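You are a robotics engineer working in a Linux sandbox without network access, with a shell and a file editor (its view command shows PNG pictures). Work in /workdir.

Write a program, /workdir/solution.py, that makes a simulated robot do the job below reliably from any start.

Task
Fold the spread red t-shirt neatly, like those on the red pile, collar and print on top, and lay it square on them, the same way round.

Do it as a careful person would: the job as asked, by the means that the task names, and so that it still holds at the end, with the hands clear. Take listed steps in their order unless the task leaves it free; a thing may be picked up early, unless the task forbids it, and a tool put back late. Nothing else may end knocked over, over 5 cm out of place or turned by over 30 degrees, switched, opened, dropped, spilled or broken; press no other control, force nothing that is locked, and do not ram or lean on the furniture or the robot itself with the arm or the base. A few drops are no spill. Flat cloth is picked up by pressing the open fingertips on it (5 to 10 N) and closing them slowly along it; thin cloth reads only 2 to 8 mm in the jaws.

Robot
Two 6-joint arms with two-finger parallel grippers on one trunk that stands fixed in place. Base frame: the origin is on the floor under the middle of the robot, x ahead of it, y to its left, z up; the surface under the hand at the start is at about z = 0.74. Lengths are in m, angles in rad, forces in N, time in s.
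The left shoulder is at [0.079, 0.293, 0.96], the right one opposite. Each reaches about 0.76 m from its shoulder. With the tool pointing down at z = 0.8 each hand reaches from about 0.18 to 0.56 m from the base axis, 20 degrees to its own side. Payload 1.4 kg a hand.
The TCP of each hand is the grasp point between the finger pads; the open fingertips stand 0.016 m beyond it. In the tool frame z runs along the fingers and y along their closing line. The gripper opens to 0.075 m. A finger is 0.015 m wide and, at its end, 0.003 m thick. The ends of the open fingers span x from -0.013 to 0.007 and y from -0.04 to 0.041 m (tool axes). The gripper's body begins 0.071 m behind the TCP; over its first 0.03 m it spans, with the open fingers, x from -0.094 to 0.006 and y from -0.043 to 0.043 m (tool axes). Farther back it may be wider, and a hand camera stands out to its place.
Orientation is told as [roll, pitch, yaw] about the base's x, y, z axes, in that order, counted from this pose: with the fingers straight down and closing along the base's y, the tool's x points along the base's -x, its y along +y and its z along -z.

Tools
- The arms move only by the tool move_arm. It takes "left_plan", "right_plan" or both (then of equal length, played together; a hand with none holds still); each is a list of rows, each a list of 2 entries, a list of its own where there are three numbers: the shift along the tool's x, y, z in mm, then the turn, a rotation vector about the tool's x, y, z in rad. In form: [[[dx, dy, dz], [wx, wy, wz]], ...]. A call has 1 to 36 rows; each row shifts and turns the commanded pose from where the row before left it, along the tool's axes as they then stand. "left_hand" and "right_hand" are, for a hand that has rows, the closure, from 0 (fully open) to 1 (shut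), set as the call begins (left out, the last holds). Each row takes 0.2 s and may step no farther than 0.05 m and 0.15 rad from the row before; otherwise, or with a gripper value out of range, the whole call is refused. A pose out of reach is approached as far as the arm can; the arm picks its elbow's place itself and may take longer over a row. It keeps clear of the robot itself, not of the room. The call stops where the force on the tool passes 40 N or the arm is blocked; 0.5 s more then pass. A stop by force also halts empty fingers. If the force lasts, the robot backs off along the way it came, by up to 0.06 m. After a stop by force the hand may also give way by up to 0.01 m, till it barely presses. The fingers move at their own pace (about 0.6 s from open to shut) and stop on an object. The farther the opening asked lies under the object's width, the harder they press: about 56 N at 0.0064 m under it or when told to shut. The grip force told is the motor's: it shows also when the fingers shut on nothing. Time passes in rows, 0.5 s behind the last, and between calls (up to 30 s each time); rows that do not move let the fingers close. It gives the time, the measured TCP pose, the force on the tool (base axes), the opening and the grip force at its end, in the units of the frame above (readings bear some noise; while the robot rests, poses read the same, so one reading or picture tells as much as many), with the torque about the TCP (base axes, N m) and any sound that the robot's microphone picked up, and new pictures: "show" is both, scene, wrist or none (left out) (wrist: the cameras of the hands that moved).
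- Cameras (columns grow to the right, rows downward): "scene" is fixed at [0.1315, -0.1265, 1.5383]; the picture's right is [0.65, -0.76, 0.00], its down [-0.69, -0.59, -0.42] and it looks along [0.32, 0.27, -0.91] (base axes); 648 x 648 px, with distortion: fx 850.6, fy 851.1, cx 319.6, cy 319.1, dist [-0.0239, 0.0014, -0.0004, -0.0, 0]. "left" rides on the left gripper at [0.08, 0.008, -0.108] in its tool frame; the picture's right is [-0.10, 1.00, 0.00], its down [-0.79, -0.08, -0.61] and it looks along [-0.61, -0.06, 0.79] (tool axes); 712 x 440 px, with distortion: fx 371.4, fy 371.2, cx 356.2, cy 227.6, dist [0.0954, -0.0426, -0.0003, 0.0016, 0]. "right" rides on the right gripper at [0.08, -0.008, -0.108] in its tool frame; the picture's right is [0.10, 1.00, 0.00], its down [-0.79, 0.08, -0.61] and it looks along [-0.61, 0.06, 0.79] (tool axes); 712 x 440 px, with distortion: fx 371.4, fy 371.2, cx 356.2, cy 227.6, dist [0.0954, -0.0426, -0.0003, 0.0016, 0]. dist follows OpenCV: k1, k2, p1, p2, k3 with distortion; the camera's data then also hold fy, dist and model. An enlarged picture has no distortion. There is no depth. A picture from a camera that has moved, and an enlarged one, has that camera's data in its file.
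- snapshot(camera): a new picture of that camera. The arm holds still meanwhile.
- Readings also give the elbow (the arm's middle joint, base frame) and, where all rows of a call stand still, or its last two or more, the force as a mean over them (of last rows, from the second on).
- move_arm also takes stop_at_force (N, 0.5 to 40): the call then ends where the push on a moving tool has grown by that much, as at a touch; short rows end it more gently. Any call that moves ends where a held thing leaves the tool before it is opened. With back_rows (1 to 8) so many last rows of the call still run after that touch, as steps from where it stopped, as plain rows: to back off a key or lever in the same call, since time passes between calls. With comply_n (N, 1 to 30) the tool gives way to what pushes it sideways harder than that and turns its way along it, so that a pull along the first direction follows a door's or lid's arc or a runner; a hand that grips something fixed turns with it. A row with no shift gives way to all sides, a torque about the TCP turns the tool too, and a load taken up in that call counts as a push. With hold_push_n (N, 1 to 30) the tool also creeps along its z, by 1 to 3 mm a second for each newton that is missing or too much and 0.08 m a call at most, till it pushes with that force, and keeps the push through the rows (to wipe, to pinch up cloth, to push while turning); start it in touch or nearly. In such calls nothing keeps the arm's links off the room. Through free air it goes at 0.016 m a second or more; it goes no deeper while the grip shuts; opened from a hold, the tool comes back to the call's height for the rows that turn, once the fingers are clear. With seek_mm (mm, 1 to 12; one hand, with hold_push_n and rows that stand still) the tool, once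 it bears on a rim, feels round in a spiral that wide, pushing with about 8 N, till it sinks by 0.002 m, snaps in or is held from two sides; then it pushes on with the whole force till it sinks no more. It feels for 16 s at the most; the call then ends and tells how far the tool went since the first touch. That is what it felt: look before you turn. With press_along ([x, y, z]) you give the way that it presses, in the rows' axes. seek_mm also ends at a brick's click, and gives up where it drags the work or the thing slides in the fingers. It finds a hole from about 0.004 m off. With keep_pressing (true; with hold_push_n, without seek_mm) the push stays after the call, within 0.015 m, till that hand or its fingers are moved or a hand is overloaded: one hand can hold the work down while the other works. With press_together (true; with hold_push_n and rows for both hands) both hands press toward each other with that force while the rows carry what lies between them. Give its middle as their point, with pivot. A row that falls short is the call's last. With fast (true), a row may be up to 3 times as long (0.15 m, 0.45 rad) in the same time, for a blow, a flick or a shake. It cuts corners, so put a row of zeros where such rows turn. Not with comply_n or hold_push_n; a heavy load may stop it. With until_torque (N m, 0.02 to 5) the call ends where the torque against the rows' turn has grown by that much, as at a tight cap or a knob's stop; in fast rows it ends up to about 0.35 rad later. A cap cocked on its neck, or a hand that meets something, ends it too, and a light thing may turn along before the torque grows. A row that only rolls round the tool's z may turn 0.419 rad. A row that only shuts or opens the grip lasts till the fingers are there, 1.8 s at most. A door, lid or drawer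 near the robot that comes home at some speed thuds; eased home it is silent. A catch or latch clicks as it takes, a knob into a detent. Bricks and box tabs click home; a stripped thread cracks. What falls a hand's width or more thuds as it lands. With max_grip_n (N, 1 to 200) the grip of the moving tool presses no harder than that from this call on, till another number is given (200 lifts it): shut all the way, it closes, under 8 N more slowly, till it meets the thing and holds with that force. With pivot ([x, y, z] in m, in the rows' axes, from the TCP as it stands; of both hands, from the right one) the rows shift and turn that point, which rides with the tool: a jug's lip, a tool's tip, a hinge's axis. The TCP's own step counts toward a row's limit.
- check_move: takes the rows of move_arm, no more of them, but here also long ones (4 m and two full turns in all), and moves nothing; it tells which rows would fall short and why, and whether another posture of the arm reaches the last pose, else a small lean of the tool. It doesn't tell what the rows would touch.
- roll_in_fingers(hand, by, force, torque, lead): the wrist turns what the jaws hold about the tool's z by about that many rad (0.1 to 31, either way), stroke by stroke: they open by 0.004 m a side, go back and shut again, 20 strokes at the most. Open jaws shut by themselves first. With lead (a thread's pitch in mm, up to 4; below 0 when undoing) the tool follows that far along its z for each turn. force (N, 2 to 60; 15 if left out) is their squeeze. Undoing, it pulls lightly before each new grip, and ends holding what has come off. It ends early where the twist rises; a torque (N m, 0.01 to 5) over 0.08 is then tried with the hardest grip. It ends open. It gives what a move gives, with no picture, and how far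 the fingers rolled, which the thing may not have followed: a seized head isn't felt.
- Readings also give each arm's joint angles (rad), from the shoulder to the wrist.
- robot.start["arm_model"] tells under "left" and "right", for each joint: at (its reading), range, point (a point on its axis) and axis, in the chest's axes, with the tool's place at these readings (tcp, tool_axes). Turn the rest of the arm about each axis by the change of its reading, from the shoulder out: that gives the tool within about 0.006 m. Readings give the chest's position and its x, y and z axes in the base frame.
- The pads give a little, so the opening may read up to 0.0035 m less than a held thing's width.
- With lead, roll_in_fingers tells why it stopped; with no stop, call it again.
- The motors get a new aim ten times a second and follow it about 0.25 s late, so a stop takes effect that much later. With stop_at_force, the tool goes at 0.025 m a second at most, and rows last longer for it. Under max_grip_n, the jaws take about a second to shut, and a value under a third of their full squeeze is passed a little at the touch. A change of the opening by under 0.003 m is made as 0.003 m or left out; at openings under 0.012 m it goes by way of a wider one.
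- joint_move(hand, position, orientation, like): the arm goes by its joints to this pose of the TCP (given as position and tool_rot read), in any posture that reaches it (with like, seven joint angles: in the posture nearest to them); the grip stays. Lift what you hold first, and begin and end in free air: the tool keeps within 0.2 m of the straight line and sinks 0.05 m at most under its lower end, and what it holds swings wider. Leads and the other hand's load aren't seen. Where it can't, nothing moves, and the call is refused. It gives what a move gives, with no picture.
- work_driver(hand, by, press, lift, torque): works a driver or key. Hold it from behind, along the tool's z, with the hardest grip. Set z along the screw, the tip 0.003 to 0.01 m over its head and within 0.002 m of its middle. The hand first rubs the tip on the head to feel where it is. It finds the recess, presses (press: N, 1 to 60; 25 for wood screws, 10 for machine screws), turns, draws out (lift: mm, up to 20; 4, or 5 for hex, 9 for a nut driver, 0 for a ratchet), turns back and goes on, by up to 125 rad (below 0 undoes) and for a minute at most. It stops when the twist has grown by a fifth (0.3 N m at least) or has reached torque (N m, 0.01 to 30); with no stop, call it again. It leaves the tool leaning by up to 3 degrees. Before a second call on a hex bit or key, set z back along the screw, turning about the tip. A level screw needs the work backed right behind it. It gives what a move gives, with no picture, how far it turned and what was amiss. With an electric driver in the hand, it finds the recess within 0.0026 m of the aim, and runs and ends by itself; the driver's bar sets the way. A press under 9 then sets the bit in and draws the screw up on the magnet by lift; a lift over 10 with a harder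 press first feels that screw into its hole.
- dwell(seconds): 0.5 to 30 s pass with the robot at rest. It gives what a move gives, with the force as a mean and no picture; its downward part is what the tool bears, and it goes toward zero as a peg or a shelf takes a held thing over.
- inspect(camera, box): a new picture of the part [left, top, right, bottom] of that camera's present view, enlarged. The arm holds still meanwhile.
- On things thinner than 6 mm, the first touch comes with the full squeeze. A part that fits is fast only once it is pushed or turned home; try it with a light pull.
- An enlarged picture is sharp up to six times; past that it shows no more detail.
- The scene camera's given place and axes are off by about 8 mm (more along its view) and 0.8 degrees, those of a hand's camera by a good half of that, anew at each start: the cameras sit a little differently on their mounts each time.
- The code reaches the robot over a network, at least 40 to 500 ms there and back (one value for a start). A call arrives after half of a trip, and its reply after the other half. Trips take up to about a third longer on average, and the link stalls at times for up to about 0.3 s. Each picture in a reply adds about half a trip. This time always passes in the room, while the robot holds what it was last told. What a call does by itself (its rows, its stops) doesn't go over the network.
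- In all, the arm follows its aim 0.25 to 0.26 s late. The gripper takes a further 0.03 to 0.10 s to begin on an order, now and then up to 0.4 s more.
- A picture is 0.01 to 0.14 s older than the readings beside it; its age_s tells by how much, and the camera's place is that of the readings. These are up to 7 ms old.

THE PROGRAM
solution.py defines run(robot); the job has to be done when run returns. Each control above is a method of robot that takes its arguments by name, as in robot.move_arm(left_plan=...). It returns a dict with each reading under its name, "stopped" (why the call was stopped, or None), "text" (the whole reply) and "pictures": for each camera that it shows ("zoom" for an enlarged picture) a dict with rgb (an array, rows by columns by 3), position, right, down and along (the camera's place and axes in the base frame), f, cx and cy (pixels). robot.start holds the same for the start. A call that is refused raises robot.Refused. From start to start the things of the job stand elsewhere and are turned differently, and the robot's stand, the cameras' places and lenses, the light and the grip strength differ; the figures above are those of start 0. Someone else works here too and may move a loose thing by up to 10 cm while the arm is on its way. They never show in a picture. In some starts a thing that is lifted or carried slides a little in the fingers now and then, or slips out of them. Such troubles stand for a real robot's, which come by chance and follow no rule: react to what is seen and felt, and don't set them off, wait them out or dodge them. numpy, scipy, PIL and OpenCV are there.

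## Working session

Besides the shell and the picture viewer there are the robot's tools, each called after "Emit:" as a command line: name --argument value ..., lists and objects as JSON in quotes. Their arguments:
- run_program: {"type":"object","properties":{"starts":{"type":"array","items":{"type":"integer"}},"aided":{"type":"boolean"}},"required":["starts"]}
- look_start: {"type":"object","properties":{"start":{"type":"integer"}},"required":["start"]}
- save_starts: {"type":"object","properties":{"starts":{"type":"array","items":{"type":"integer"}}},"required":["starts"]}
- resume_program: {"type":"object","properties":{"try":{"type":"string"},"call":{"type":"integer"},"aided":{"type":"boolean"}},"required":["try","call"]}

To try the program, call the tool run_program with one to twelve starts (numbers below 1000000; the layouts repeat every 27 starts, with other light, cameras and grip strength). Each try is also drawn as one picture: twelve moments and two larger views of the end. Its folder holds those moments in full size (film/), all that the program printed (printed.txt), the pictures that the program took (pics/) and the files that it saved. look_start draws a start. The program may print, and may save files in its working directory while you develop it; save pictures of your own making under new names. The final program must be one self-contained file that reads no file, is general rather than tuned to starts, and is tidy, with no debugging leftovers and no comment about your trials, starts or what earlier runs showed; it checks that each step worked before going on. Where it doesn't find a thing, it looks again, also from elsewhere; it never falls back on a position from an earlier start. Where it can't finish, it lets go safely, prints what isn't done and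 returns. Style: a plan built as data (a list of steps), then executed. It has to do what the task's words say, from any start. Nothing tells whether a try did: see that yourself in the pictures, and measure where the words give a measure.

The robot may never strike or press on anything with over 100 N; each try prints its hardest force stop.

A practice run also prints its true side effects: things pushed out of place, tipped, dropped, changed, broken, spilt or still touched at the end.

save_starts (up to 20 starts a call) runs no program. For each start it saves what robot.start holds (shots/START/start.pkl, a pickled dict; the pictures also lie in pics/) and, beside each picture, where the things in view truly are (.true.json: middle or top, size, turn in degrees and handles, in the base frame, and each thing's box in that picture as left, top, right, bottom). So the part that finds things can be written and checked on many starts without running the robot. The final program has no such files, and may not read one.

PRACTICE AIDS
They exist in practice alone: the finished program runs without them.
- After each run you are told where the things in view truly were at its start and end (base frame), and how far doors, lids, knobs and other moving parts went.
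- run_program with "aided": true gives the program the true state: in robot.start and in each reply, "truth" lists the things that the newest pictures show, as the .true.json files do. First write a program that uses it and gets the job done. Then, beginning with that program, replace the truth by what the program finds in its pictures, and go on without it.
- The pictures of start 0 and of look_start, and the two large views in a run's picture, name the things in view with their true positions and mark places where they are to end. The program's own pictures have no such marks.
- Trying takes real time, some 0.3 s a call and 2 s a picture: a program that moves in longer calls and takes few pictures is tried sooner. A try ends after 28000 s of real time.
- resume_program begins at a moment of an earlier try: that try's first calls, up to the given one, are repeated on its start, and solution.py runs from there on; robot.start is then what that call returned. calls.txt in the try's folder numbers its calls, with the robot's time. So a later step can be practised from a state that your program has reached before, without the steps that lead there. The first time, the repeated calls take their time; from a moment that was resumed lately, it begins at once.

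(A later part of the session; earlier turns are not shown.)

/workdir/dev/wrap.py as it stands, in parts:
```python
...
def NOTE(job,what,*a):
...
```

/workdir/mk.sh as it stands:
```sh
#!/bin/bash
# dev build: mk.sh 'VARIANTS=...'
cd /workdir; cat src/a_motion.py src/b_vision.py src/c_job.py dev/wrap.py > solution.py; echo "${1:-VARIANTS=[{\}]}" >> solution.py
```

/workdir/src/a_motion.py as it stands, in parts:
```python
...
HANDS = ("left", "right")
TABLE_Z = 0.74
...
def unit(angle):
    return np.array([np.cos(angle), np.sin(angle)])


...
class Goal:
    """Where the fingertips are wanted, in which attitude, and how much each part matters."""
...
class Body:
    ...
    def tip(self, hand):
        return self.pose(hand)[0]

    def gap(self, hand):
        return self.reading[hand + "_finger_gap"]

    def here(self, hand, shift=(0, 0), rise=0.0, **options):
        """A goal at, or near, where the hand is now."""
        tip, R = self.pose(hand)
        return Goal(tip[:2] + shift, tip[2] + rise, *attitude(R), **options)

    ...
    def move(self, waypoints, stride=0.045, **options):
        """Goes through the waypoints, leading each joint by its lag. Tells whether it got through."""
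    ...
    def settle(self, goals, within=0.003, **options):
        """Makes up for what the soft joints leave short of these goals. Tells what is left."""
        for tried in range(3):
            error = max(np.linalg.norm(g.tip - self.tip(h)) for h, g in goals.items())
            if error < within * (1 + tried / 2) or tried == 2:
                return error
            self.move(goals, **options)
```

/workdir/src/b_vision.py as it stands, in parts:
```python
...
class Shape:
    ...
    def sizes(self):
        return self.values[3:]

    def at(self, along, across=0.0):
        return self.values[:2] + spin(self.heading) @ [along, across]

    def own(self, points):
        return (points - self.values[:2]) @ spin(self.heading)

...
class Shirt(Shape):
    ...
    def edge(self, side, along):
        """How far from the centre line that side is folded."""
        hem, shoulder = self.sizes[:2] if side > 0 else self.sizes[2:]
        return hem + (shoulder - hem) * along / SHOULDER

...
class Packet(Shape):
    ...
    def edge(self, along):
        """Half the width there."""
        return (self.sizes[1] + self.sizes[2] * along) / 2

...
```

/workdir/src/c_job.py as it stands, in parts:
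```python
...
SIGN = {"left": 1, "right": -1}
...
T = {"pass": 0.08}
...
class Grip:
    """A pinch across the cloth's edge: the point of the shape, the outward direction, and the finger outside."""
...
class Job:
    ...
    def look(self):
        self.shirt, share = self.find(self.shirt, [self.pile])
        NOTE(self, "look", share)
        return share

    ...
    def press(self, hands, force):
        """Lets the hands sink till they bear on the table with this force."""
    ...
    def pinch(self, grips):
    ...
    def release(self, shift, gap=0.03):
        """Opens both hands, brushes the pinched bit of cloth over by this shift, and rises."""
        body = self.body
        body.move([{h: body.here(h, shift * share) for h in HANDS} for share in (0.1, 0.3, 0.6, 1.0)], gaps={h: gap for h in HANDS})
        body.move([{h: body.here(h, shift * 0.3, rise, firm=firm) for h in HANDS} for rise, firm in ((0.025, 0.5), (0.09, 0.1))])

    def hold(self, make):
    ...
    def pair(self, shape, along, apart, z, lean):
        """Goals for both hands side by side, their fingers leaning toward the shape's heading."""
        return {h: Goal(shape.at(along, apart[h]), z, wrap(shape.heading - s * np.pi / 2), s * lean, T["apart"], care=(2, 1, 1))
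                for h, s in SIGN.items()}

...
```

```bash
cd /workdir && cat src/c_job.py; cat dev/wrap.py
```

```text
# ---------------------------------------------------------------- where to press on cloth to slide it

SIGN = {"left": 1, "right": -1}
SHOULDERS = {"left": np.array([0.079, 0.293]), "right": np.array([0.079, -0.293])}
PATCH = 0.015


def cuts(cells, velocity):
    """Straight cuts through sliding cloth, as rows of normal, offset and the push that has to cross
    the cut if no hand lies beyond it. Cloth buckles where that push is great."""
    drag = velocity / (np.linalg.norm(velocity, axis=1, keepdims=True) + 1e-9)
    rows = []
    for angle in np.arange(24) * np.pi / 12:
        (depth, side), (push, shear) = (cells @ spin(angle)).T, (drag @ spin(angle)).T
        for offset in np.arange(depth.min() + 0.02, depth.max() - 0.02, 0.02):
            line, beyond = side[np.abs(depth - offset) < 0.75 * PATCH], depth > offset
            ends = np.array([[line.min() - PATCH / 2], [line.max() + PATCH / 2]])
            moments = (side[beyond] - ends) @ push[beyond] - (depth[beyond] - offset) @ shear[beyond]
            rows.append([*unit(angle), offset, 1.5 * PATCH * (moments / (line - ends).sum(axis=1)).max()])
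    return np.array(rows)


def passing(points, start, ends):
    """How near the lines from the start to the ends come to the points, and on which side these lie."""
    line, off = ends - start, points - start
    share = np.clip((off * line).sum(-1) / (line * line).sum(-1), 0, 1)
    return np.linalg.norm(off - share[..., None] * line, axis=-1), line[..., 0] * off[..., 1] - line[..., 1] * off[..., 0]


def pressing_spots(shape, target):
    """The spot of the cloth for each hand, within reach all the way, from which the rest is best pulled along."""
    cells = np.stack(np.meshgrid(*[np.arange(-22, 23) * PATCH] * 2), -1).reshape(-1, 2)
    depth = shape.moved(np.zeros(2), 0.0).distance(cells)
    cells, spots = cells[depth < 0], cells[depth < -0.02]
    turning = (target.heading - shape.heading) * cells[:, ::-1] * [-1, 1]
    table = np.vstack([cuts(cells, turning + (target.middle - shape.middle) @ spin(shape.toward(target, share).heading))
                       for share in (0.1, 0.9)])
    unheld = 1.0 * (spots @ table[:, :2].T < table[:, 2] + 0.01)
    places = np.array([s.middle + spots @ spin(s.heading).T for s in (shape, shape.toward(target, 0.5), target)])
    left, right = (np.flatnonzero(((np.linalg.norm(places - SHOULDERS[h], axis=-1) < T["reach"]) & (places[..., 0] > 0.225)).all(axis=0))
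                   for h in HANDS)
    if not (len(left) and len(right)):
        return None
    at_left, at_right = places[:, left, None], places[:, None, right]
    (near_left, side_left), (near_right, side_right) = (passing(at_right, SHOULDERS["left"], at_left),
                                                        passing(at_left, SHOULDERS["right"], at_right))
    apart = np.linalg.norm(at_left - at_right, axis=-1)[0]
    clash = ((np.minimum(near_left, near_right) < T["pass"]) | ((side_left > 0) & (side_right < 0))).any(axis=0)
    cost = ((unheld[left] * np.maximum(table[:, 3], 0) ** 5) @ unheld[right].T) ** 0.2 - 0.03 * apart
    cost[clash | (apart < 0.2)] = np.inf
    i, j = np.unravel_index(cost.argmin(), cost.shape)
    if np.isfinite(cost[i, j]):
        return {"left": spots[left[i]] + [shape.MIDDLE, 0], "right": spots[right[j]] + [shape.MIDDLE, 0]}
    return None


# ---------------------------------------------------------------- the job

PARK = {"left": Goal([0.33, 0.44], 0.95, yaw=-1.1, firm=0.05),
        "right": Goal([0.33, -0.44], 0.95, yaw=1.1, firm=0.05)}
# Poses from which the left hand, and mirrored the right, view the spread shirt: along, across, z, yaw, tilt.
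SURVEY = [(0.20, 0.21, 0.90, -1.9, 0.3), (0.08, 0.17, 0.90, -0.9, 0.0), (0.07, 0.15, 0.85, 0.0, -0.1),
          (0.20, 0.14, 0.90, 1.0, 0.0), (0.30, 0.16, 0.84, -0.4, 0.1)]
PILE_TOP = TABLE_Z + 0.041
NEARLY_SHUT = 0.006
T = {"pass": 0.08}
T.update(drop=0.002, op=0.036, out=0.013, push=6, slant=-0.53, hslant=0.0, dc=0.02, arc=0.75, line=0.122, want=0.104, want2=0.102, wipe=0.02,
         reach=0.56, hem_op=0.04, hem_in=0.02, top=0.99, hem_end=0.485, hem_lean=0.2, ptilt=-0.15, pz=0.011, py=-0.13,
         cr_op=0.045, cr_in=0.02, cr_lean=0.3, cr_z=0.02, dangle=0.03, cr_end=0.02, cr_slant=0.0, apart=0.45)


class Grip:
    """A pinch across the cloth's edge: the point of the shape, the outward direction, and the finger outside."""

    def __init__(self, point, outward, outer, opening, tilt=0.0, follow=1.0):
        self.point, self.outward, self.outer, self.opening = point, outward, outer, opening
        self.tilt, self.follow = tilt, follow

    def goal(self, shape, rise, firm=1.0):
        outward = shape.heading + self.outward
        return Goal(shape.at(*self.point) + unit(outward) * (T["out"] - self.opening / 2), shape.heights[0] + rise,
                    wrap(outward - self.outer * np.pi / 2), -self.outer * T["drop"] / self.opening, self.tilt,
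                    care=(2, 30, 1.0), firm=firm)


class Job:
    def __init__(self, robot):
        self.body = Body(robot)
        self.eyes = Eyes(self.body)
        self.shirt = None
        self.pile = None
        self.home = None

    # ------------------------------------------------------------ looking

    def glance(self, goals, show="wrist", **options):
        self.body.move(goals, show=show, **options)
        return self.eyes.views()

    def overlook(self, shape):
        """Views of the shape from each hand that gets over it, one after the other."""
        views = []
        for hand in HANDS:
            way = shape.middle - SHOULDERS[hand]
            if np.linalg.norm(way) < 0.58:
                bearing = np.arctan2(way[1], way[0])
                goal = Goal(shape.middle - 0.08 * unit(bearing), 0.97, bearing, tilt=-0.3, firm=0.1)
                views += [v for v in self.glance({**PARK, hand: goal}, gaps={hand: NEARLY_SHUT}) if v.name == hand]
        return views

    def find(self, shape, others, closely=False):
        """Takes the arms aside and finds the shape anew; from nearby too, if that is asked or needed."""
        views = self.glance(PARK, show="both")
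        for nearby in (closely, True):
            if nearby:
                views += self.overlook(shape)
            found, share = self.eyes.refine(views, self.eyes.search(views, shape, 0.2, 0.64, others), others)
            if share > 0.6 or nearby:
                return found, share

    def look(self):
        self.shirt, share = self.find(self.shirt, [self.pile])
        NOTE(self, "look", share)
        return share

    def track(self, views, swing=0.03, **options):
        return self.eyes.refine(views, self.shirt, [self.pile], np.r_[0.02, 0.02, swing, 0 * self.shirt.sizes], **options)

    def note_pile(self, pile):
        self.pile = pile
        self.body.planner.obstacles = [(np.r_[pile.middle, TABLE_Z], np.r_[0.122, 0.108, pile.heights[1] + 0.01 - TABLE_Z])]

    def find_pile(self):
        pile, share = self.find(self.pile, [self.shirt] if self.shirt else [], closely=True)
        self.note_pile(pile)
        NOTE(self, "pile", share)

    def survey(self):
        pile_views = self.glance({"left": PARK["left"], "right": Goal([0.3, -0.46], 0.96, tilt=-0.45, firm=0.1)}, show="both")
        views = list(pile_views)
        self.shirt = self.eyes.search(views, Shirt([0.22, 0, 0] + [OPEN] * 4, (TABLE_Z + 0.002,)), 0.35, 0.8)
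        self.pile = self.eyes.search(views, Packet([0.35, -0.46, 0, 0.226, 0.2, 0.09], (0.748, 0.775)), 0.3, 0.0, [self.shirt])
        for along, across, z, yaw, tilt in SURVEY:
            x, y = self.shirt.at(along)
            views += self.glance({h: Goal([max(x, 0.29), np.clip(y, -0.08, 0.08) + s * across], z, s * yaw, 0, tilt, firm=0.1)
                                  for h, s in SIGN.items()})
        self.shirt, worst = self.eyes.calibrate(views, self.shirt, [self.pile])
        pile, share = self.eyes.refine(pile_views, self.pile, [self.shirt], np.r_[0.03, 0.03, 0.1, 0, 0, 0])
        self.note_pile(pile)
        NOTE(self, "survey", worst, share, np.degrees(self.eyes.errors["left"][6:]), np.degrees(self.eyes.errors["right"][6:]))

    # ------------------------------------------------------------ handling cloth

    def downward(self, hands):
        """The way to the table in the tools' axes."""
        way = -sum(self.body.pose(h)[1][2] for h in hands)
        return (way / np.linalg.norm(way)).tolist()

    def press(self, hands, force):
        """Lets the hands sink till they bear on the table with this force."""
        body = self.body
        for rows in (10, 4, 4, 4, 4, 4):
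            before = {h: body.tip(h)[2] for h in hands}
            body.wait(hands, rows, hold_push_n=force, press_along=self.downward(hands))
            if all(before[h] - body.tip(h)[2] < 0.004 and body.tip(h)[2] < TABLE_Z + 0.018 for h in hands):
                return

    def drag(self, stages, **options):
        """Takes hands that bear on the table through the stages, and makes up for what they trail."""
        body = self.body
        body.shove(stages, 0.02, hold_push_n=2, **options)
        for hand, goal in stages[-1].items():
            goal.tip[2] = body.tip(hand)[2]
        if max(np.linalg.norm(g.tip - body.tip(h)) for h, g in stages[-1].items()) > 0.008:
            body.shove(stages[-1:], 0.02, hold_push_n=2, **options)

    def slide(self, target, spots):
        """Presses a hand on each spot of the shirt and slides it to the target."""
        body, shirt = self.body, self.shirt
        angle = target.heading - shirt.heading

        def goals(spots, share, heights, firm=1.0):
            return {h: Goal(shirt.toward(target, share).at(*spots[h]), heights[h], -0.8 * s + (share - 0.5) * angle,
                            care=(1.5, 1.0, 1.0), firm=firm) for h, s in SIGN.items()}

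        body.move([goals(spots, 0, dict.fromkeys(HANDS, shirt.heights[-1] + rise), firm)
                   for rise, firm in ((0.09, 0.1), (0.045, 0.5), (0.025, 1.0), (0.015, 1.0))], gaps=dict.fromkeys(HANDS, NEARLY_SHUT))
        self.press(HANDS, 3)
        held, heights = {h: shirt.own(body.tip(h)[:2]) for h in HANDS}, {h: body.tip(h)[2] for h in HANDS}
        NOTE(self, "spots", spots, held)
        count = int(abs(angle) / 0.2) + 1
        self.drag([goals(held, (i + 1) / count, heights) for i in range(count)])
        body.move({h: body.here(h, rise=0.08, firm=0.3) for h in HANDS})
        self.shirt = target

    def pinch(self, grips):
        body = self.body
        body.move([{h: g.goal(self.shirt, rise, firm) for h, g in grips.items()}
                   for rise, firm in ((0.09, 0.1), (0.05, 0.5), (0.032, 1.0), (0.024, 1.0))],
                  gaps={h: g.opening for h, g in grips.items()}, show="wrist")
        seen = {v.name: self.track([v], 0.01, focus=(body.tip(v.name)[:2], 0.16)) for v in self.eyes.views()}
        NOTE(self, "hover", {h: (round(share, 2), self.shirt.own(s.at(*grips[h].point)) - grips[h].point) for h, (s, share) in seen.items()})
        local = {h: seen[h][0] if seen[h][1] > 0.5 else self.shirt for h in grips}
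        goals = {h: g.goal(local[h], 0.014) for h, g in grips.items()}
        body.move(goals)
        body.settle(goals, within=0.005)
        self.press(grips, T["push"])
        poses = {}
        for hand, grip in grips.items():
            p, R = body.aim[hand]
            shift = np.r_[-unit(self.shirt.heading + grip.outward) * grip.follow * (grip.opening - 0.006) / 2, 0]
            poses[hand] = [(p + shift * min(i / 2, 1), R) for i in range(1, 5)]
        body.play(poses, hold_push_n=T["push"], gaps={h: 0 for h in grips}, show="both", press_along=self.downward(grips))
        self.shirt, share = self.track(self.eyes.views(), 0.05)
        NOTE(self, "pinched", share, {h: self.shirt.own(body.tip(h)[:2]) for h in grips})
        return all(body.gap(h) > 0.0004 for h in grips)

    def release(self, shift, gap=0.03):
        """Opens both hands, brushes the pinched bit of cloth over by this shift, and rises."""
        body = self.body
        body.move([{h: body.here(h, shift * share) for h in HANDS} for share in (0.1, 0.3, 0.6, 1.0)], gaps={h: gap for h in HANDS})
        body.move([{h: body.here(h, shift * 0.3, rise, firm=firm) for h in HANDS} for rise, firm in ((0.025, 0.5), (0.09, 0.1))])

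    def hold(self, make):
        for wider in (0, 0.004, 0.008):
            grips = make(wider)
            if self.pinch(grips):
                return grips
            self.release(unit(self.shirt.heading + grips["right"].outward) * 0.012)
            self.look()
        raise Failure("the cloth could not be pinched")

    def pair(self, shape, along, apart, z, lean):
        """Goals for both hands side by side, their fingers leaning toward the shape's heading."""
        return {h: Goal(shape.at(along, apart[h]), z, wrap(shape.heading - s * np.pi / 2), s * lean, T["apart"], care=(2, 1, 1))
                for h, s in SIGN.items()}

    # ------------------------------------------------------------ the steps

    def place(self, x, y, heading, within, within_turn):
        """Slides the shirt, a quarter turn at the most at a time, till it lies there."""
        for _ in range(5):
            target = self.shirt.changed([x, y, heading, *self.shirt.sizes])
            angle = abs(heading - self.shirt.heading)
            if (np.abs(target.values - self.shirt.values)[:2] < within).all() and angle < within_turn:
                return
            for share in np.array([1, 0.75, 0.5, 0.25]) / max(np.ceil(angle / 1.9), 1):
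                spots = pressing_spots(self.shirt, self.shirt.toward(target, share))
                if spots:
                    break
            else:
                raise Failure("the shirt is out of reach")
            self.slide(self.shirt.toward(target, share), spots)
            self.look()
        raise Failure("the shirt does not slide into place")

    def fold_side(self, side):
        body = self.body
        cuff = np.array([0.375, 0.278]) + T["dc"] * np.array([-0.86, -0.51])
        cuff_hand, hem_hand = HANDS[::side]
        points, slants = {cuff_hand: cuff, hem_hand: np.array([0.022, 0.182])}, {cuff_hand: T["slant"], hem_hand: T["hslant"]}
        self.hold(lambda wider: {h: Grip(points[h] * [1, side], side * (np.pi / 2 - slants[h]), side, T["op"] + wider) for h in HANDS})
        shirt = self.shirt
        held = {h: shirt.own(body.tip(h)[:2]) * [1, side] for h in HANDS}

        def goal(hand, t, line):
            along, across = held[hand]
            radius = across - line
            return Goal(shirt.at(along, side * (across - radius * (1 - np.cos(t)))),
                        TABLE_Z + 0.008 + 0.012 * t / np.pi + T["arc"] * radius * np.sin(t),
                        shirt.heading - side * slants[hand] * np.cos(t), care=(1, 1, 0.5))

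        body.move([{h: goal(h, t, T["line"]) for h in HANDS} for t in np.r_[np.linspace(0, np.pi, 11)[1:], np.pi]], show="both")
        self.shirt.sizes[1 - side:3 - side] = 0.11
        self.shirt.heights = (TABLE_Z + 0.002, TABLE_Z + 0.007)
        want = {hem_hand: T["want"], cuff_hand: T["want2"]}
        for _ in range(2):
            spread = np.r_[0.02, 0.02, 0.05, np.zeros(4)]
            spread[4 - side:6 - side] = 0.015
            self.shirt, share = self.eyes.refine(self.eyes.views(), self.shirt, [self.pile], spread)
            excess = {h: np.clip(self.shirt.edge(side, held[h][0]) - want[h], -0.004, 0.02) for h in HANDS}
            NOTE(self, "line", share, excess)
            if max(excess.values()) < 0.004:
                break
            inward = unit(self.shirt.heading - side * np.pi / 2)
            goals = {h: body.here(h, 2 * excess[h] * inward) for h in HANDS}
            for g in goals.values():
                g.tip[2] = TABLE_Z + 0.02
            body.move(goals, stride=0.01, show="both")
        self.release(unit(self.shirt.heading - side * np.pi / 2) * T["wipe"])
        self.look()

    def fold_hem(self):
        body = self.body
        self.hold(lambda wider: {h: Grip((0, s * (self.shirt.edge(s, 0) - T["hem_in"])), np.pi, -s, T["hem_op"] + wider, T["apart"], 0)
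                                 for h, s in SIGN.items()})
        held = {h: self.shirt.own(body.tip(h)[:2]) for h in HANDS}
        start, apart = np.mean([a for a, _ in held.values()]), {h: held[h][1] for h in HANDS}
        goals = lambda along, z, lean=0.0: self.pair(self.shirt, along, apart, z, lean)
        way = [goals(start, 0.78), goals(start, 0.86), goals(start + 0.01, T["top"])]
        self.shirt = self.shirt.moved(self.shirt.at(Shirt.MIDDLE - (0.115 + (T["top"] - 0.97) * 1.3)), self.shirt.heading)
        body.move(way + [goals(0.27, 0.955)], stride=0.025, show="both")
        self.shirt, share = self.track(self.eyes.views(), 0.02, within=0.08, focus=(self.shirt.at(0.5), 0.15))
        NOTE(self, "lifted", share)
        end = T["hem_end"] - (T["hem_op"] - T["out"])
        body.move([goals(0.34, 0.89), goals(0.39, 0.83, T["hem_lean"]), goals(end - 0.03, 0.795, T["hem_lean"])], stride=0.025, show="both")
        self.shirt, share = self.track(self.eyes.views(), 0.02, focus=(self.shirt.at(0.5), 0.15))
        NOTE(self, "over", share)
        last = goals(end, 0.77, T["hem_lean"])
        body.move(last, stride=0.012)
        body.settle(last, within=0.005)
        self.release(unit(self.shirt.heading) * T["wipe"])
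        self.shirt = Packet([*self.shirt.at(0.365), self.shirt.heading, 0.24, 0.215, 0.05], (TABLE_Z + 0.008, TABLE_Z + 0.022))
        self.look()

    def push_pile(self, y):
        """Pushes the pile sideways with the right hand's open fingertips, low down on its side."""
        body, pile = self.body, self.pile
        side = np.sign(y - pile.middle[1])

        def goal(y, back, z, firm=1.0):
            return {"right": Goal([pile.middle[0], y - side * (pile.edge(0) + 0.009 + back)], z,
                                  -side * np.pi / 2, 0, T["ptilt"], care=(10, 10, 1), firm=firm)}

        body.move([goal(pile.middle[1], 0.035, z, firm) for z, firm in ((0.9, 0.1), (0.84, 0.5), (0.775, 1), (0.76, 1))], gaps={"right": MAX_GAP})
        self.press(["right"], 3)
        low = body.tip("right")[2] + T["pz"]
        body.planner.obstacles = []
        body.move([goal(pile.middle[1], 0.035, low + 0.005), goal(pile.middle[1], 0.015, low), goal(y, 0, low)], stride=0.015)
        body.settle(goal(y, 0, low), within=0.006)
        body.move([goal(y, 0.025, low + 0.008), goal(y, 0.05, 0.9, 0.1)])
        self.note_pile(pile.moved(np.array([pile.middle[0], y]), 0.0))

    def fetch_pile(self):
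        self.find_pile()
        self.home = self.pile.middle
        self.push_pile(T['py'])
        self.find_pile()

    def lay_on_pile(self):
        body = self.body
        self.look()
        self.hold(lambda wider: {h: Grip((-self.shirt.sizes[0] / 2, -s * (self.shirt.edge(-self.shirt.sizes[0] / 2) - T["cr_in"])), np.pi + s * T["cr_slant"], s,
                                         T["cr_op"] + wider, T["apart"], 0) for h, s in SIGN.items()})
        packet, pile = self.shirt.moved(self.shirt.middle, self.shirt.heading - np.pi), self.pile.moved(self.pile.at(0.003, -0.002), self.pile.heading)
        held = {h: packet.own(body.tip(h)[:2]) for h in HANDS}
        start, apart = np.mean([a for a, _ in held.values()]), {h: held[h][1] for h in HANDS}
        hang = packet.sizes[0] - T["cr_end"]
        high, far, lean = PILE_TOP + hang - T["dangle"], packet.sizes[0] / 2, T["cr_lean"]
        body.move([self.pair(packet, start, apart, 0.79, 0), self.pair(packet, start, apart, 0.88, lean / 2),
                   self.pair(packet, start + 0.02, apart, high + 0.045, lean)], stride=0.025, show="both")
        NOTE(self, "hanging")
        body.move([self.pair(pile, far + 0.03, apart, high + 0.045, lean), self.pair(pile, far + 0.03, apart, high, lean)], stride=0.025, show="both")
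        NOTE(self, "beyond")
        end = T["cr_end"] - packet.sizes[0] / 2
        last = self.pair(pile, end, apart, PILE_TOP + T["cr_z"], min(lean, 0.15))
        body.move([self.pair(pile, far - 0.05, apart, high - 0.02, lean), self.pair(pile, 0.0, apart, PILE_TOP + 0.12, lean),
                   self.pair(pile, end + 0.04, apart, PILE_TOP + 0.05, lean), last], stride=0.018, show="both")
        body.settle(last, within=0.004)
        self.shirt = Packet([*pile.values[:3], *packet.sizes], (PILE_TOP + 0.008, PILE_TOP + 0.022))
        NOTE(self, "draped")
        self.release(unit(pile.heading) * -T["wipe"], 0.035)
        self.glance(PARK, show="both")
        NOTE(self, "laid")
        self.shirt = None
        self.note_pile(Packet(self.pile.values, (self.pile.heights[0], PILE_TOP + 0.022)))
        self.find_pile()

    def return_pile(self):
        self.push_pile(self.home[1])
        self.find_pile()

    def inspect(self):
        self.glance(PARK)
        NOTE(self, "end")


PLAN = [("find the shirt and the pile", Job.survey, ()),
        ("slide the shirt into place for its right side", Job.place, (0.228, 0.06, 0.0, (0.012, 0.02), 0.07)),
        ("fold the right side in", Job.fold_side, (-1,)),
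        ("slide the shirt into place for its left side", Job.place, (0.235, -0.06, 0.0, (0.012, 0.02), 0.07)),
        ("fold the left side in", Job.fold_side, (1,)),
        ("fold the hem up to the collar", Job.fold_hem, ()),
        ("turn the folded shirt round", Job.place, (0.35, 0.14, np.pi, (0.03, 0.025), 0.15)),
        ("push the pile within reach of both hands", Job.fetch_pile, ()),
        ("lay the shirt on the pile", Job.lay_on_pile, ()),
        ("push the pile back", Job.return_pile, ()),
        ("inspect", Job.inspect, ())]


def run(robot):
    job = Job(robot)
    for name, step, arguments in PLAN:
        NOTE(job, "=== " + name)
        try:
            step(job, *arguments)
        except Failure as failure:
            print("Not done:", name, "-", failure)
            return


# ======================= dev only
import os,re,pickle,sys
np.set_printoptions(precision=3,suppress=True,linewidth=220)
LOG=open('log.txt','w') if os.path.exists('.link') else sys.stdout
def log(*a): print(*a,file=LOG,flush=True)
def startno():
    m=re.findall(r'start(\d+)',os.getcwd()); return int(m[-1]) if m else -1
class Proxy:
    def __init__(s,robot): s.r=robot; s.start=robot.start; s.Refused=robot.Refused; s.n=0; s.truth={}; s.job=None; s.np=0
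    def move_arm(s,**kw):
        o=s.r.move_arm(**kw); s.n+=1
        for t in o.get('truth') or []: s.truth[t['name']+str(round(t['centre'][2],2) if 'folded' in t['name'] else '')]=t
        hands=[h for h in HANDS if h+'_plan' in kw]; PL=s.job.body.planner
        q=np.concatenate([np.array(o[h+'_joint angles'])[Arm.JOINTS] for h in HANDS])
        log(f"#{s.n} [{o['time']:.1f}] n={len(kw[hands[0]+'_plan'])}",' '.join(f"{k}={round(v,2) if isinstance(v,float) else v}" for k,v in kw.items() if v!='none' and 'plan' not in k),
            ' | '.join(f"{h[0]} {PL.pose(q,h)[0]} a{attitude(PL.pose(q,h)[1]).round(2)} F{np.round(o[h+'_force']).astype(int).tolist()} g{o[h+'_finger_gap']} {o[h+'_gripper_force']}" for h in hands))
        for l in o['text'].split('\n'):
            if l.strip() and not any(l.startswith(k) for k in('time','left_','right_','chest','left joints','right joints','stops so far')): log('      >',l)
        if os.path.exists('.link'):
            os.makedirs('v',exist_ok=True); pickle.dump((kw,{k:v for k,v in o.items() if k not in('pictures','text')},s.job.body.way.copy(),getattr(s.job.body,'planned',None)),open('v/calls.pkl','ab')); s.job.body.planned=None
        if o.get('pictures'):
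            s.np+=1
            if os.path.exists('.link'):
                os.makedirs('v',exist_ok=True)
                for k,p in o['pictures'].items(): cv2.imwrite(f'v/{s.n:03d}_{k}.png',np.asarray(p['rgb'])[:,:,::-1])
                pickle.dump(dict({k:v for k,v in o.items() if k!='pictures'},pictures={k:{a:b for a,b in p.items() if a!='rgb'} for k,p in o['pictures'].items()}),open(f'v/{s.n:03d}.pkl','wb'))
        return o
def NOTE(job,what,*a):
    px=job.body.robot
    if os.path.exists('.link'):
        os.makedirs('v',exist_ok=True)
        pickle.dump(dict(what=what,n=px.n,errors=job.eyes.errors,shapes=[None if s is None else (type(s).__name__,s.values,s.heights) for s in (job.shirt,job.pile)],truth=px.truth),open('v/notes.pkl','ab'))
    if what.startswith('==='): log(what); return
    log('  *',what,*[round(x,4) if isinstance(x,float) else x for x in a],'shirt',(job.shirt or job.pile).values,*(['pile',job.pile.values] if what in('survey','pile') else []))
    t=px.truth.get('small red t-shirt')
    sh=job.shirt or job.pile
    if t and what not in('hover','spots'):
        log('    truth in own frame: own',np.round([sh.own(np.array(c[:2])) for c in t['own_corners']],3).tolist(),'neck',sh.own(np.array(t['neck'][:2])),'top',t['top_z'],*(['corners',np.round([sh.own(np.array(c[:2])) for c in t['corners']],3).tolist()] if isinstance(sh,Packet) else []))
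    if what in('survey','pile','end'): log('    truth pile',[(t['centre'],t['yaw']) for k,t in px.truth.items() if 'folded' in k])
    if what=='end' and t: log('    truth end',t)
_route=Planner.route
def _r(self,*a):
    out=_route(self,*a)
    if BODY[0]: BODY[0].planned=out[-1]
    return out
Planner.route=_r; BODY=[None]
_run=run; _init=Job.__init__
def _new(self,robot): _init(self,robot); robot.job=self; BODY[0]=self.body
Job.__init__=_new
def run(robot):
    no=startno(); T.update(VARIANTS[no%len(VARIANTS)] if not isinstance(VARIANTS,dict) else VARIANTS.get(no,{})); log('variant',T)
    if 'plan' in T: PLAN[:]=T['plan'](PLAN)
    _run(Proxy(robot))
```

```bash
cd /workdir && cp src/c_job.py dev/old_job3.py && python3 - <<'EOF'
import re
s=open('src/c_job.py').read()
# pinch returns the material points
s=s.replace('''        self.press(grips, T["push"])
        poses = {}
''','''        self.press(grips, T["push"])
        held = {h: local[h].own(body.tip(h)[:2]) - unit(g.outward) * g.opening / 2 for h, g in grips.items()}
        poses = {}
''')
s=s.replace('''        NOTE(self, "pinched", share, {h: self.shirt.own(body.tip(h)[:2]) for h in grips})
        return all(body.gap(h) > 0.0004 for h in grips)
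''','''        NOTE(self, "pinched", share, {h: self.shirt.own(body.tip(h)[:2]) for h in grips}, held)
        return held if all(body.gap(h) > 0.0004 for h in grips) else None
''')
s=s.replace('''            if self.pinch(grips):
                return grips
''','''            held = self.pinch(grips)
            if held:
                return held
''')
s=s.replace('''        body.move([{h: body.here(h, shift * share) for h in HANDS} for share in (0.1, 0.3, 0.6, 1.0)], gaps={h: gap for h in HANDS})
''','''        body.move([{h: body.here(h, shift * share, T["wrise"] * share) for h in HANDS} for share in (0.1, 0.3, 0.6, 1.0)], gaps={h: gap for h in HANDS})
''')
a=s.index('        self.hold(lambda wider: {h: Grip(points[h]')
b=s.index('    def fold_hem')
s=s[:a]+'''        held = self.hold(lambda wider: {h: Grip(points[h] * [1, side], side * (np.pi / 2 - slants[h]), side, T["op"] + wider) for h in HANDS})
        shirt = self.shirt
        begin = {h: shirt.own(body.tip(h)[:2]) for h in HANDS}
        short, heights = {cuff_hand: T["bias"], hem_hand: T["hbias"]}, {cuff_hand: T["cz"], hem_hand: T["hz"]}
        line = {cuff_hand: T["want2"], hem_hand: T["want"]}
        end = {h: np.array([held[h][0] - short[h], 2 * side * line[h] - held[h][1]]) for h in HANDS}

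        def goals(angle):
            share = (1 - np.cos(angle)) / 2
            return {h: Goal(shirt.at(*(begin[h] + share * (end[h] - begin[h]))),
                            0.752 + share * (heights[h] - 0.752) + T["arc"] * (abs(held[h][1]) - line[h]) * np.sin(angle),
                            shirt.heading - side * slants[h] * np.cos(angle), care=(1, 1, 0.5)) for h in HANDS}

        arc = np.linspace(0, np.pi, 11)
        for part in (arc[1:4], arc[4:9], arc[9:]):
            body.move([goals(angle) for angle in part], stride=0.03)
        body.settle(goals(np.pi), within=0.004)
        NOTE(self, "over", {h: shirt.own(body.tip(h)[:2]) - end[h] for h in HANDS})
        self.shirt.sizes[1 - side:3 - side] = 0.108
        self.shirt.heights = (TABLE_Z + 0.002, TABLE_Z + 0.007)
        self.release(unit(self.shirt.heading - side * np.pi / 2) * T["wipe"], T["rgap"])
        self.look()

'''+s[b:]
s=s.replace('''        start, apart = np.mean([a for a, _ in held.values()]), {h: held[h][1] for h in HANDS}
        goals = lambda along, z, lean=0.0: self.pair(self.shirt, along, apart, z, lean)
        way = [goals(start, 0.78), goals(start, 0.86), goals(start + 0.01, T["top"])]
''','''        start, apart = np.mean([a for a, _ in held.values()]), {h: held[h][1] for h in HANDS}
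        goals = lambda along, z, lean=0.0: self.pair(self.shirt, along, apart, z, lean)
        body.move(goals(start, 0.785))
        half = (held["left"][1] - held["right"][1]) / 2 + T["taut"]
        middle = (self.shirt.edge(1, 0.45) - self.shirt.edge(-1, 0.45)) / 2 + (held["left"][1] + held["right"][1] - self.shirt.edge(1, 0) + self.shirt.edge(-1, 0)) / 2
        apart = {h: middle + s * half for h, s in SIGN.items()}
        way = [goals(start, 0.86), goals(start + 0.01, T["top"])]
''')
s=s.replace('''T.update(drop=0.002, op=0.036, out=0.013, push=6, slant=-0.53, hslant=0.0, dc=0.02, arc=0.75, line=0.122, want=0.104, want2=0.102, wipe=0.02,''',
'''T.update(wrise=0.004, bias=0.012, hbias=0.0, cz=0.772, hz=0.762, rgap=0.02, taut=0.004)
T.update(drop=0.002, op=0.036, out=0.013, push=6, slant=-0.53, hslant=0.0, dc=0.018, arc=0.75, want=0.105, want2=0.103, wipe=0.02,''')
s=s.replace('0.0, (0.012, 0.02), 0.07)','0.0, (0.015, 0.025), 0.08)')
s=s.replace('cr_lean=0.3','cr_lean=0.1')
open('src/c_job.py','w').write(s)
EOF
./mk.sh && OMP_NUM_THREADS=1 python3 dev/mock2.py 0 4 2>&1 | grep -E "!!|Not|Error|start|cpu|File|MOCK|over" | uniq; ls runs/022* | head; cat dev/short.py; cat dev/stage.py
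```

```text
== start 0
      !! strain right [ 0.59  -0.205  0.766] elbow 0.97 att [-0.52  0.06  0.31] want [-0.53  0.06  0.  ]
      !! arms near 0.035
  * hover {'left': (1.0, array([-0.,  0.])), 'right': (1.0, array([0., 0.]))} shirt [0.228 0.06  0.    1.    1.    1.    1.   ]
      !! strain right [ 0.595 -0.131  0.845] elbow 0.98 att [-0.3   0.08  0.47] want [-0.31  0.    0.  ]
      !! strain right [0.588 0.075 0.835] elbow 0.96 att [0.45 0.12 0.77] want [0.43 0.   0.  ]
      !! arms near 0.035
      !! strain right [0.587 0.104 0.772] elbow 0.91 att [0.63 0.23 0.81] want [0.53 0.   0.  ]
      !! arms near 0.035
      !! strain right [0.587 0.104 0.772] elbow 0.92 att [0.63 0.23 0.81] want [0.53 0.   0.  ]
      !! arms near 0.035
  * over {'left': array([ 0.001, -0.001]), 'right': array([0.001, 0.   ])} shirt [0.228 0.06  0.    1.    1.    1.    1.   ]
      !! arms near 0.035
      !! strain right [ 0.558 -0.015  0.762] elbow 0.94 att [ 0.8  -0.05  0.43] want [0.8 0.  0. ]
      !! arms near 0.035
      !! strain right [ 0.564 -0.136  0.754] elbow 1.13 att [ 0.8  -0.08  0.32] want [0.8 0.  0. ]
      !! arms near 0.035
      !! strain left [0.597 0.205 0.766] elbow 0.98 att [ 0.51 -0.06  0.35] want [ 0.53 -0.06  0.  ]
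      !! arms near 0.035
  * hover {'left': (1.0, array([-0.,  0.])), 'right': (1.0, array([0., 0.]))} shirt [ 0.235 -0.06   0.     1.     1.     0.108  0.108]
      !! strain left [0.597 0.205 0.756] elbow 0.93 att [ 0.52 -0.06  0.33] want [ 0.53 -0.06  0.  ]
      !! strain left [0.603 0.131 0.844] elbow 0.98 att [ 0.29 -0.09  0.5 ] want [0.31 0.   0.  ]
      !! strain left [ 0.595 -0.074  0.834] elbow 0.96 att [-0.47 -0.08  0.8 ] want [-0.43  0.    0.  ]
      !! arms near 0.035
      !! strain left [ 0.594 -0.103  0.772] elbow 0.92 att [-0.64 -0.23  0.84] want [-0.53  0.    0.  ]
      !! arms near 0.035
      !! strain left [ 0.594 -0.103  0.772] elbow 0.92 att [-0.64 -0.23  0.84] want [-0.53  0.    0.  ]
      !! arms near 0.035
  * over {'left': array([ 0.   , -0.001]), 'right': array([0.002, 0.001])} shirt [ 0.235 -0.06   0.     1.     1.     0.108  0.108]
      !! arms near 0.035
  * hover {'left': (1.0, array([0., 0.])), 'right': (1.0, array([0., 0.]))} shirt [ 0.235 -0.06   0.     0.108  0.108  0.108  0.108]
  * over 1.0 shirt [ 0.094 -0.06   0.     0.108  0.108  0.108  0.108]
      !! arms near 0.035
  * hover {'left': (1.0, array([0., 0.])), 'right': (1.0, array([-0., -0.]))} shirt [0.35  0.14  3.142 0.24  0.215 0.05 ]
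cpu 7.5 sim 240
== start 4
      !! strain right [ 0.615 -0.153  0.754] elbow 0.94 att [ 1.   -0.26  0.3 ] want [0.98 0.   0.  ]
      !! strain right [ 0.59  -0.205  0.766] elbow 0.97 att [-0.52  0.06  0.31] want [-0.53  0.06  0.  ]
      !! arms near 0.035
  * hover {'left': (1.0, array([-0.,  0.])), 'right': (1.0, array([0., 0.]))} shirt [0.228 0.06  0.    1.    1.    1.    1.   ]
      !! strain right [ 0.596 -0.131  0.845] elbow 0.98 att [-0.29  0.08  0.48] want [-0.31  0.    0.  ]
      !! strain right [0.589 0.075 0.834] elbow 0.96 att [0.45 0.1  0.78] want [0.43 0.   0.  ]
      !! arms near 0.035
      !! strain right [0.588 0.103 0.772] elbow 0.91 att [0.63 0.23 0.81] want [0.53 0.   0.  ]
      !! arms near 0.035
      !! strain right [0.588 0.103 0.772] elbow 0.92 att [0.63 0.23 0.81] want [0.53 0.   0.  ]
      !! arms near 0.035
  * over {'left': array([ 0.001, -0.001]), 'right': array([0.   , 0.001])} shirt [0.228 0.06  0.    1.    1.    1.    1.   ]
      !! arms near 0.035
      !! strain right [ 0.558 -0.015  0.762] elbow 0.94 att [ 0.8  -0.05  0.44] want [0.8 0.  0. ]
      !! arms near 0.035
      !! strain right [ 0.564 -0.136  0.755] elbow 1.13 att [ 0.8  -0.08  0.32] want [0.8 0.  0. ]
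      !! arms near 0.035
      !! strain left [0.597 0.205 0.766] elbow 0.98 att [ 0.51 -0.06  0.35] want [ 0.53 -0.06  0.  ]
      !! arms near 0.035
  * hover {'left': (1.0, array([-0.,  0.])), 'right': (1.0, array([0., 0.]))} shirt [ 0.235 -0.06   0.     1.     1.     0.108  0.108]
      !! strain left [0.597 0.205 0.756] elbow 0.93 att [ 0.52 -0.06  0.33] want [ 0.53 -0.06  0.  ]
      !! strain left [0.603 0.131 0.844] elbow 0.98 att [ 0.29 -0.09  0.5 ] want [0.31 0.   0.  ]
      !! strain left [ 0.595 -0.074  0.834] elbow 0.96 att [-0.47 -0.08  0.8 ] want [-0.43  0.    0.  ]
      !! arms near 0.035
      !! strain left [ 0.594 -0.103  0.772] elbow 0.92 att [-0.64 -0.23  0.84] want [-0.53  0.    0.  ]
      !! arms near 0.035
      !! strain left [ 0.594 -0.103  0.772] elbow 0.92 att [-0.64 -0.23  0.84] want [-0.53  0.    0.  ]
      !! arms near 0.035
  * over {'left': array([ 0.   , -0.001]), 'right': array([0.002, 0.001])} shirt [ 0.235 -0.06   0.     1.     1.     0.108  0.108]
      !! arms near 0.035
  * hover {'left': (1.0, array([0., 0.])), 'right': (1.0, array([0., 0.]))} shirt [ 0.235 -0.06   0.     0.108  0.108  0.108  0.108]
  * over 1.0 shirt [ 0.094 -0.06   0.     0.108  0.108  0.108  0.108]
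      !! arms near 0.035
  * hover {'left': (1.0, array([0., 0.])), 'right': (1.0, array([-0., -0.]))} shirt [0.35  0.14  3.142 0.24  0.215 0.05 ]
cpu 6.9 sim 241
runs/022_start1000:
calls.txt
film
film.png
log.txt
pics
printed.txt
solution.py
v

# short.py RUN START 'step text' : compact log of a step
import sys,re,glob
run,no,step=sys.argv[1:4]
for n in no.split(','):
    d=glob.glob(f'/workdir/runs/{run}*start{n}')[0]; on=False; print('#####',n)
    for l in open(d+'/log.txt'):
        if l.startswith('==='): on=step in l; continue
        if not on or ('truth' in l and len(sys.argv)<5): continue
        l=re.sub(r'press_along=\[[^\]]*\] ?','',l); l=re.sub(r'np\.float64|array|show=\w+ ?','',l); l=re.sub(r'(\.\d{3})\d{2,}',r'\1',l)
        l=l.replace('hold_push_n','push').replace('_hand','').replace('[ ','[').replace(' ]',']'); l=re.sub(r' +',' ',l); l=re.sub(r'(g[\d.]+) [\d.]+',r'\1',l).replace(', ',' ')
        print(l.rstrip()[:210])
# stage.py RUN 'step text' what which(first|last) cols res box [cam]
from lib import *
run,step,what,which,cols,res,box=sys.argv[1:8]; cam=sys.argv[8] if len(sys.argv)>8 else 'scene'
box=[float(v) for v in box.split(',')]; res=float(res); ims=[]
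for d in dirs(run):
    g=code(d+'/solution.py')
    for st in step.split('|'):
        cur=None; sel=[]
        for nt in notes(d):
            if nt['what'].startswith('==='): cur=nt['what']
            elif st in cur and nt['what']==what: sel.append(nt)
        if not sel: continue
        for nt in (sel if which=='all' else [sel[0 if which=='first' else -1]]):
            e=eyes(g,d,nt); s=shape(g,nt['shapes'][0]); n=nt['n']
            while not os.path.exists(f'{d}/v/{n:03d}_{cam}.png'): n-=1
            v=[v for v in views(e,d,n) if v.name==cam][0]
            im,P=rect(v,s.values[:2],s.heading,box,np.mean(s.heights),res); im=bright(im)
            if not os.environ.get('BARE'):
                dist=s.distance(P.reshape(-1,2)).reshape(P.shape[:2]); edge=(np.abs(dist)<res*0.5)&((np.indices(dist.shape).sum(0)//3)%3==0); im[edge]=(0,255,255)
            for c in (-0.1075,0,0.1075):
                x=int((box[3]-c)/res); cv2.line(im,(x,0),(x,8),(255,0,0),1); cv2.line(im,(x,im.shape[0]-9),(x,im.shape[0]),(255,0,0),1)
            cv2.putText(im,f'{no(d)} #{n}',(3,22),0,.5,(255,255,0),2); ims.append(im)
tile(ims,int(cols))
```

```bash
cd /workdir && ./mk.sh 'P6=lambda P:P[:6]; VARIANTS=[dict(plan=P6,bias=0.0,taut=0.004),dict(plan=P6,bias=0.012,taut=0.008),dict(plan=P6,bias=0.025,taut=0.0)]'
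```

```text
(no output)
```

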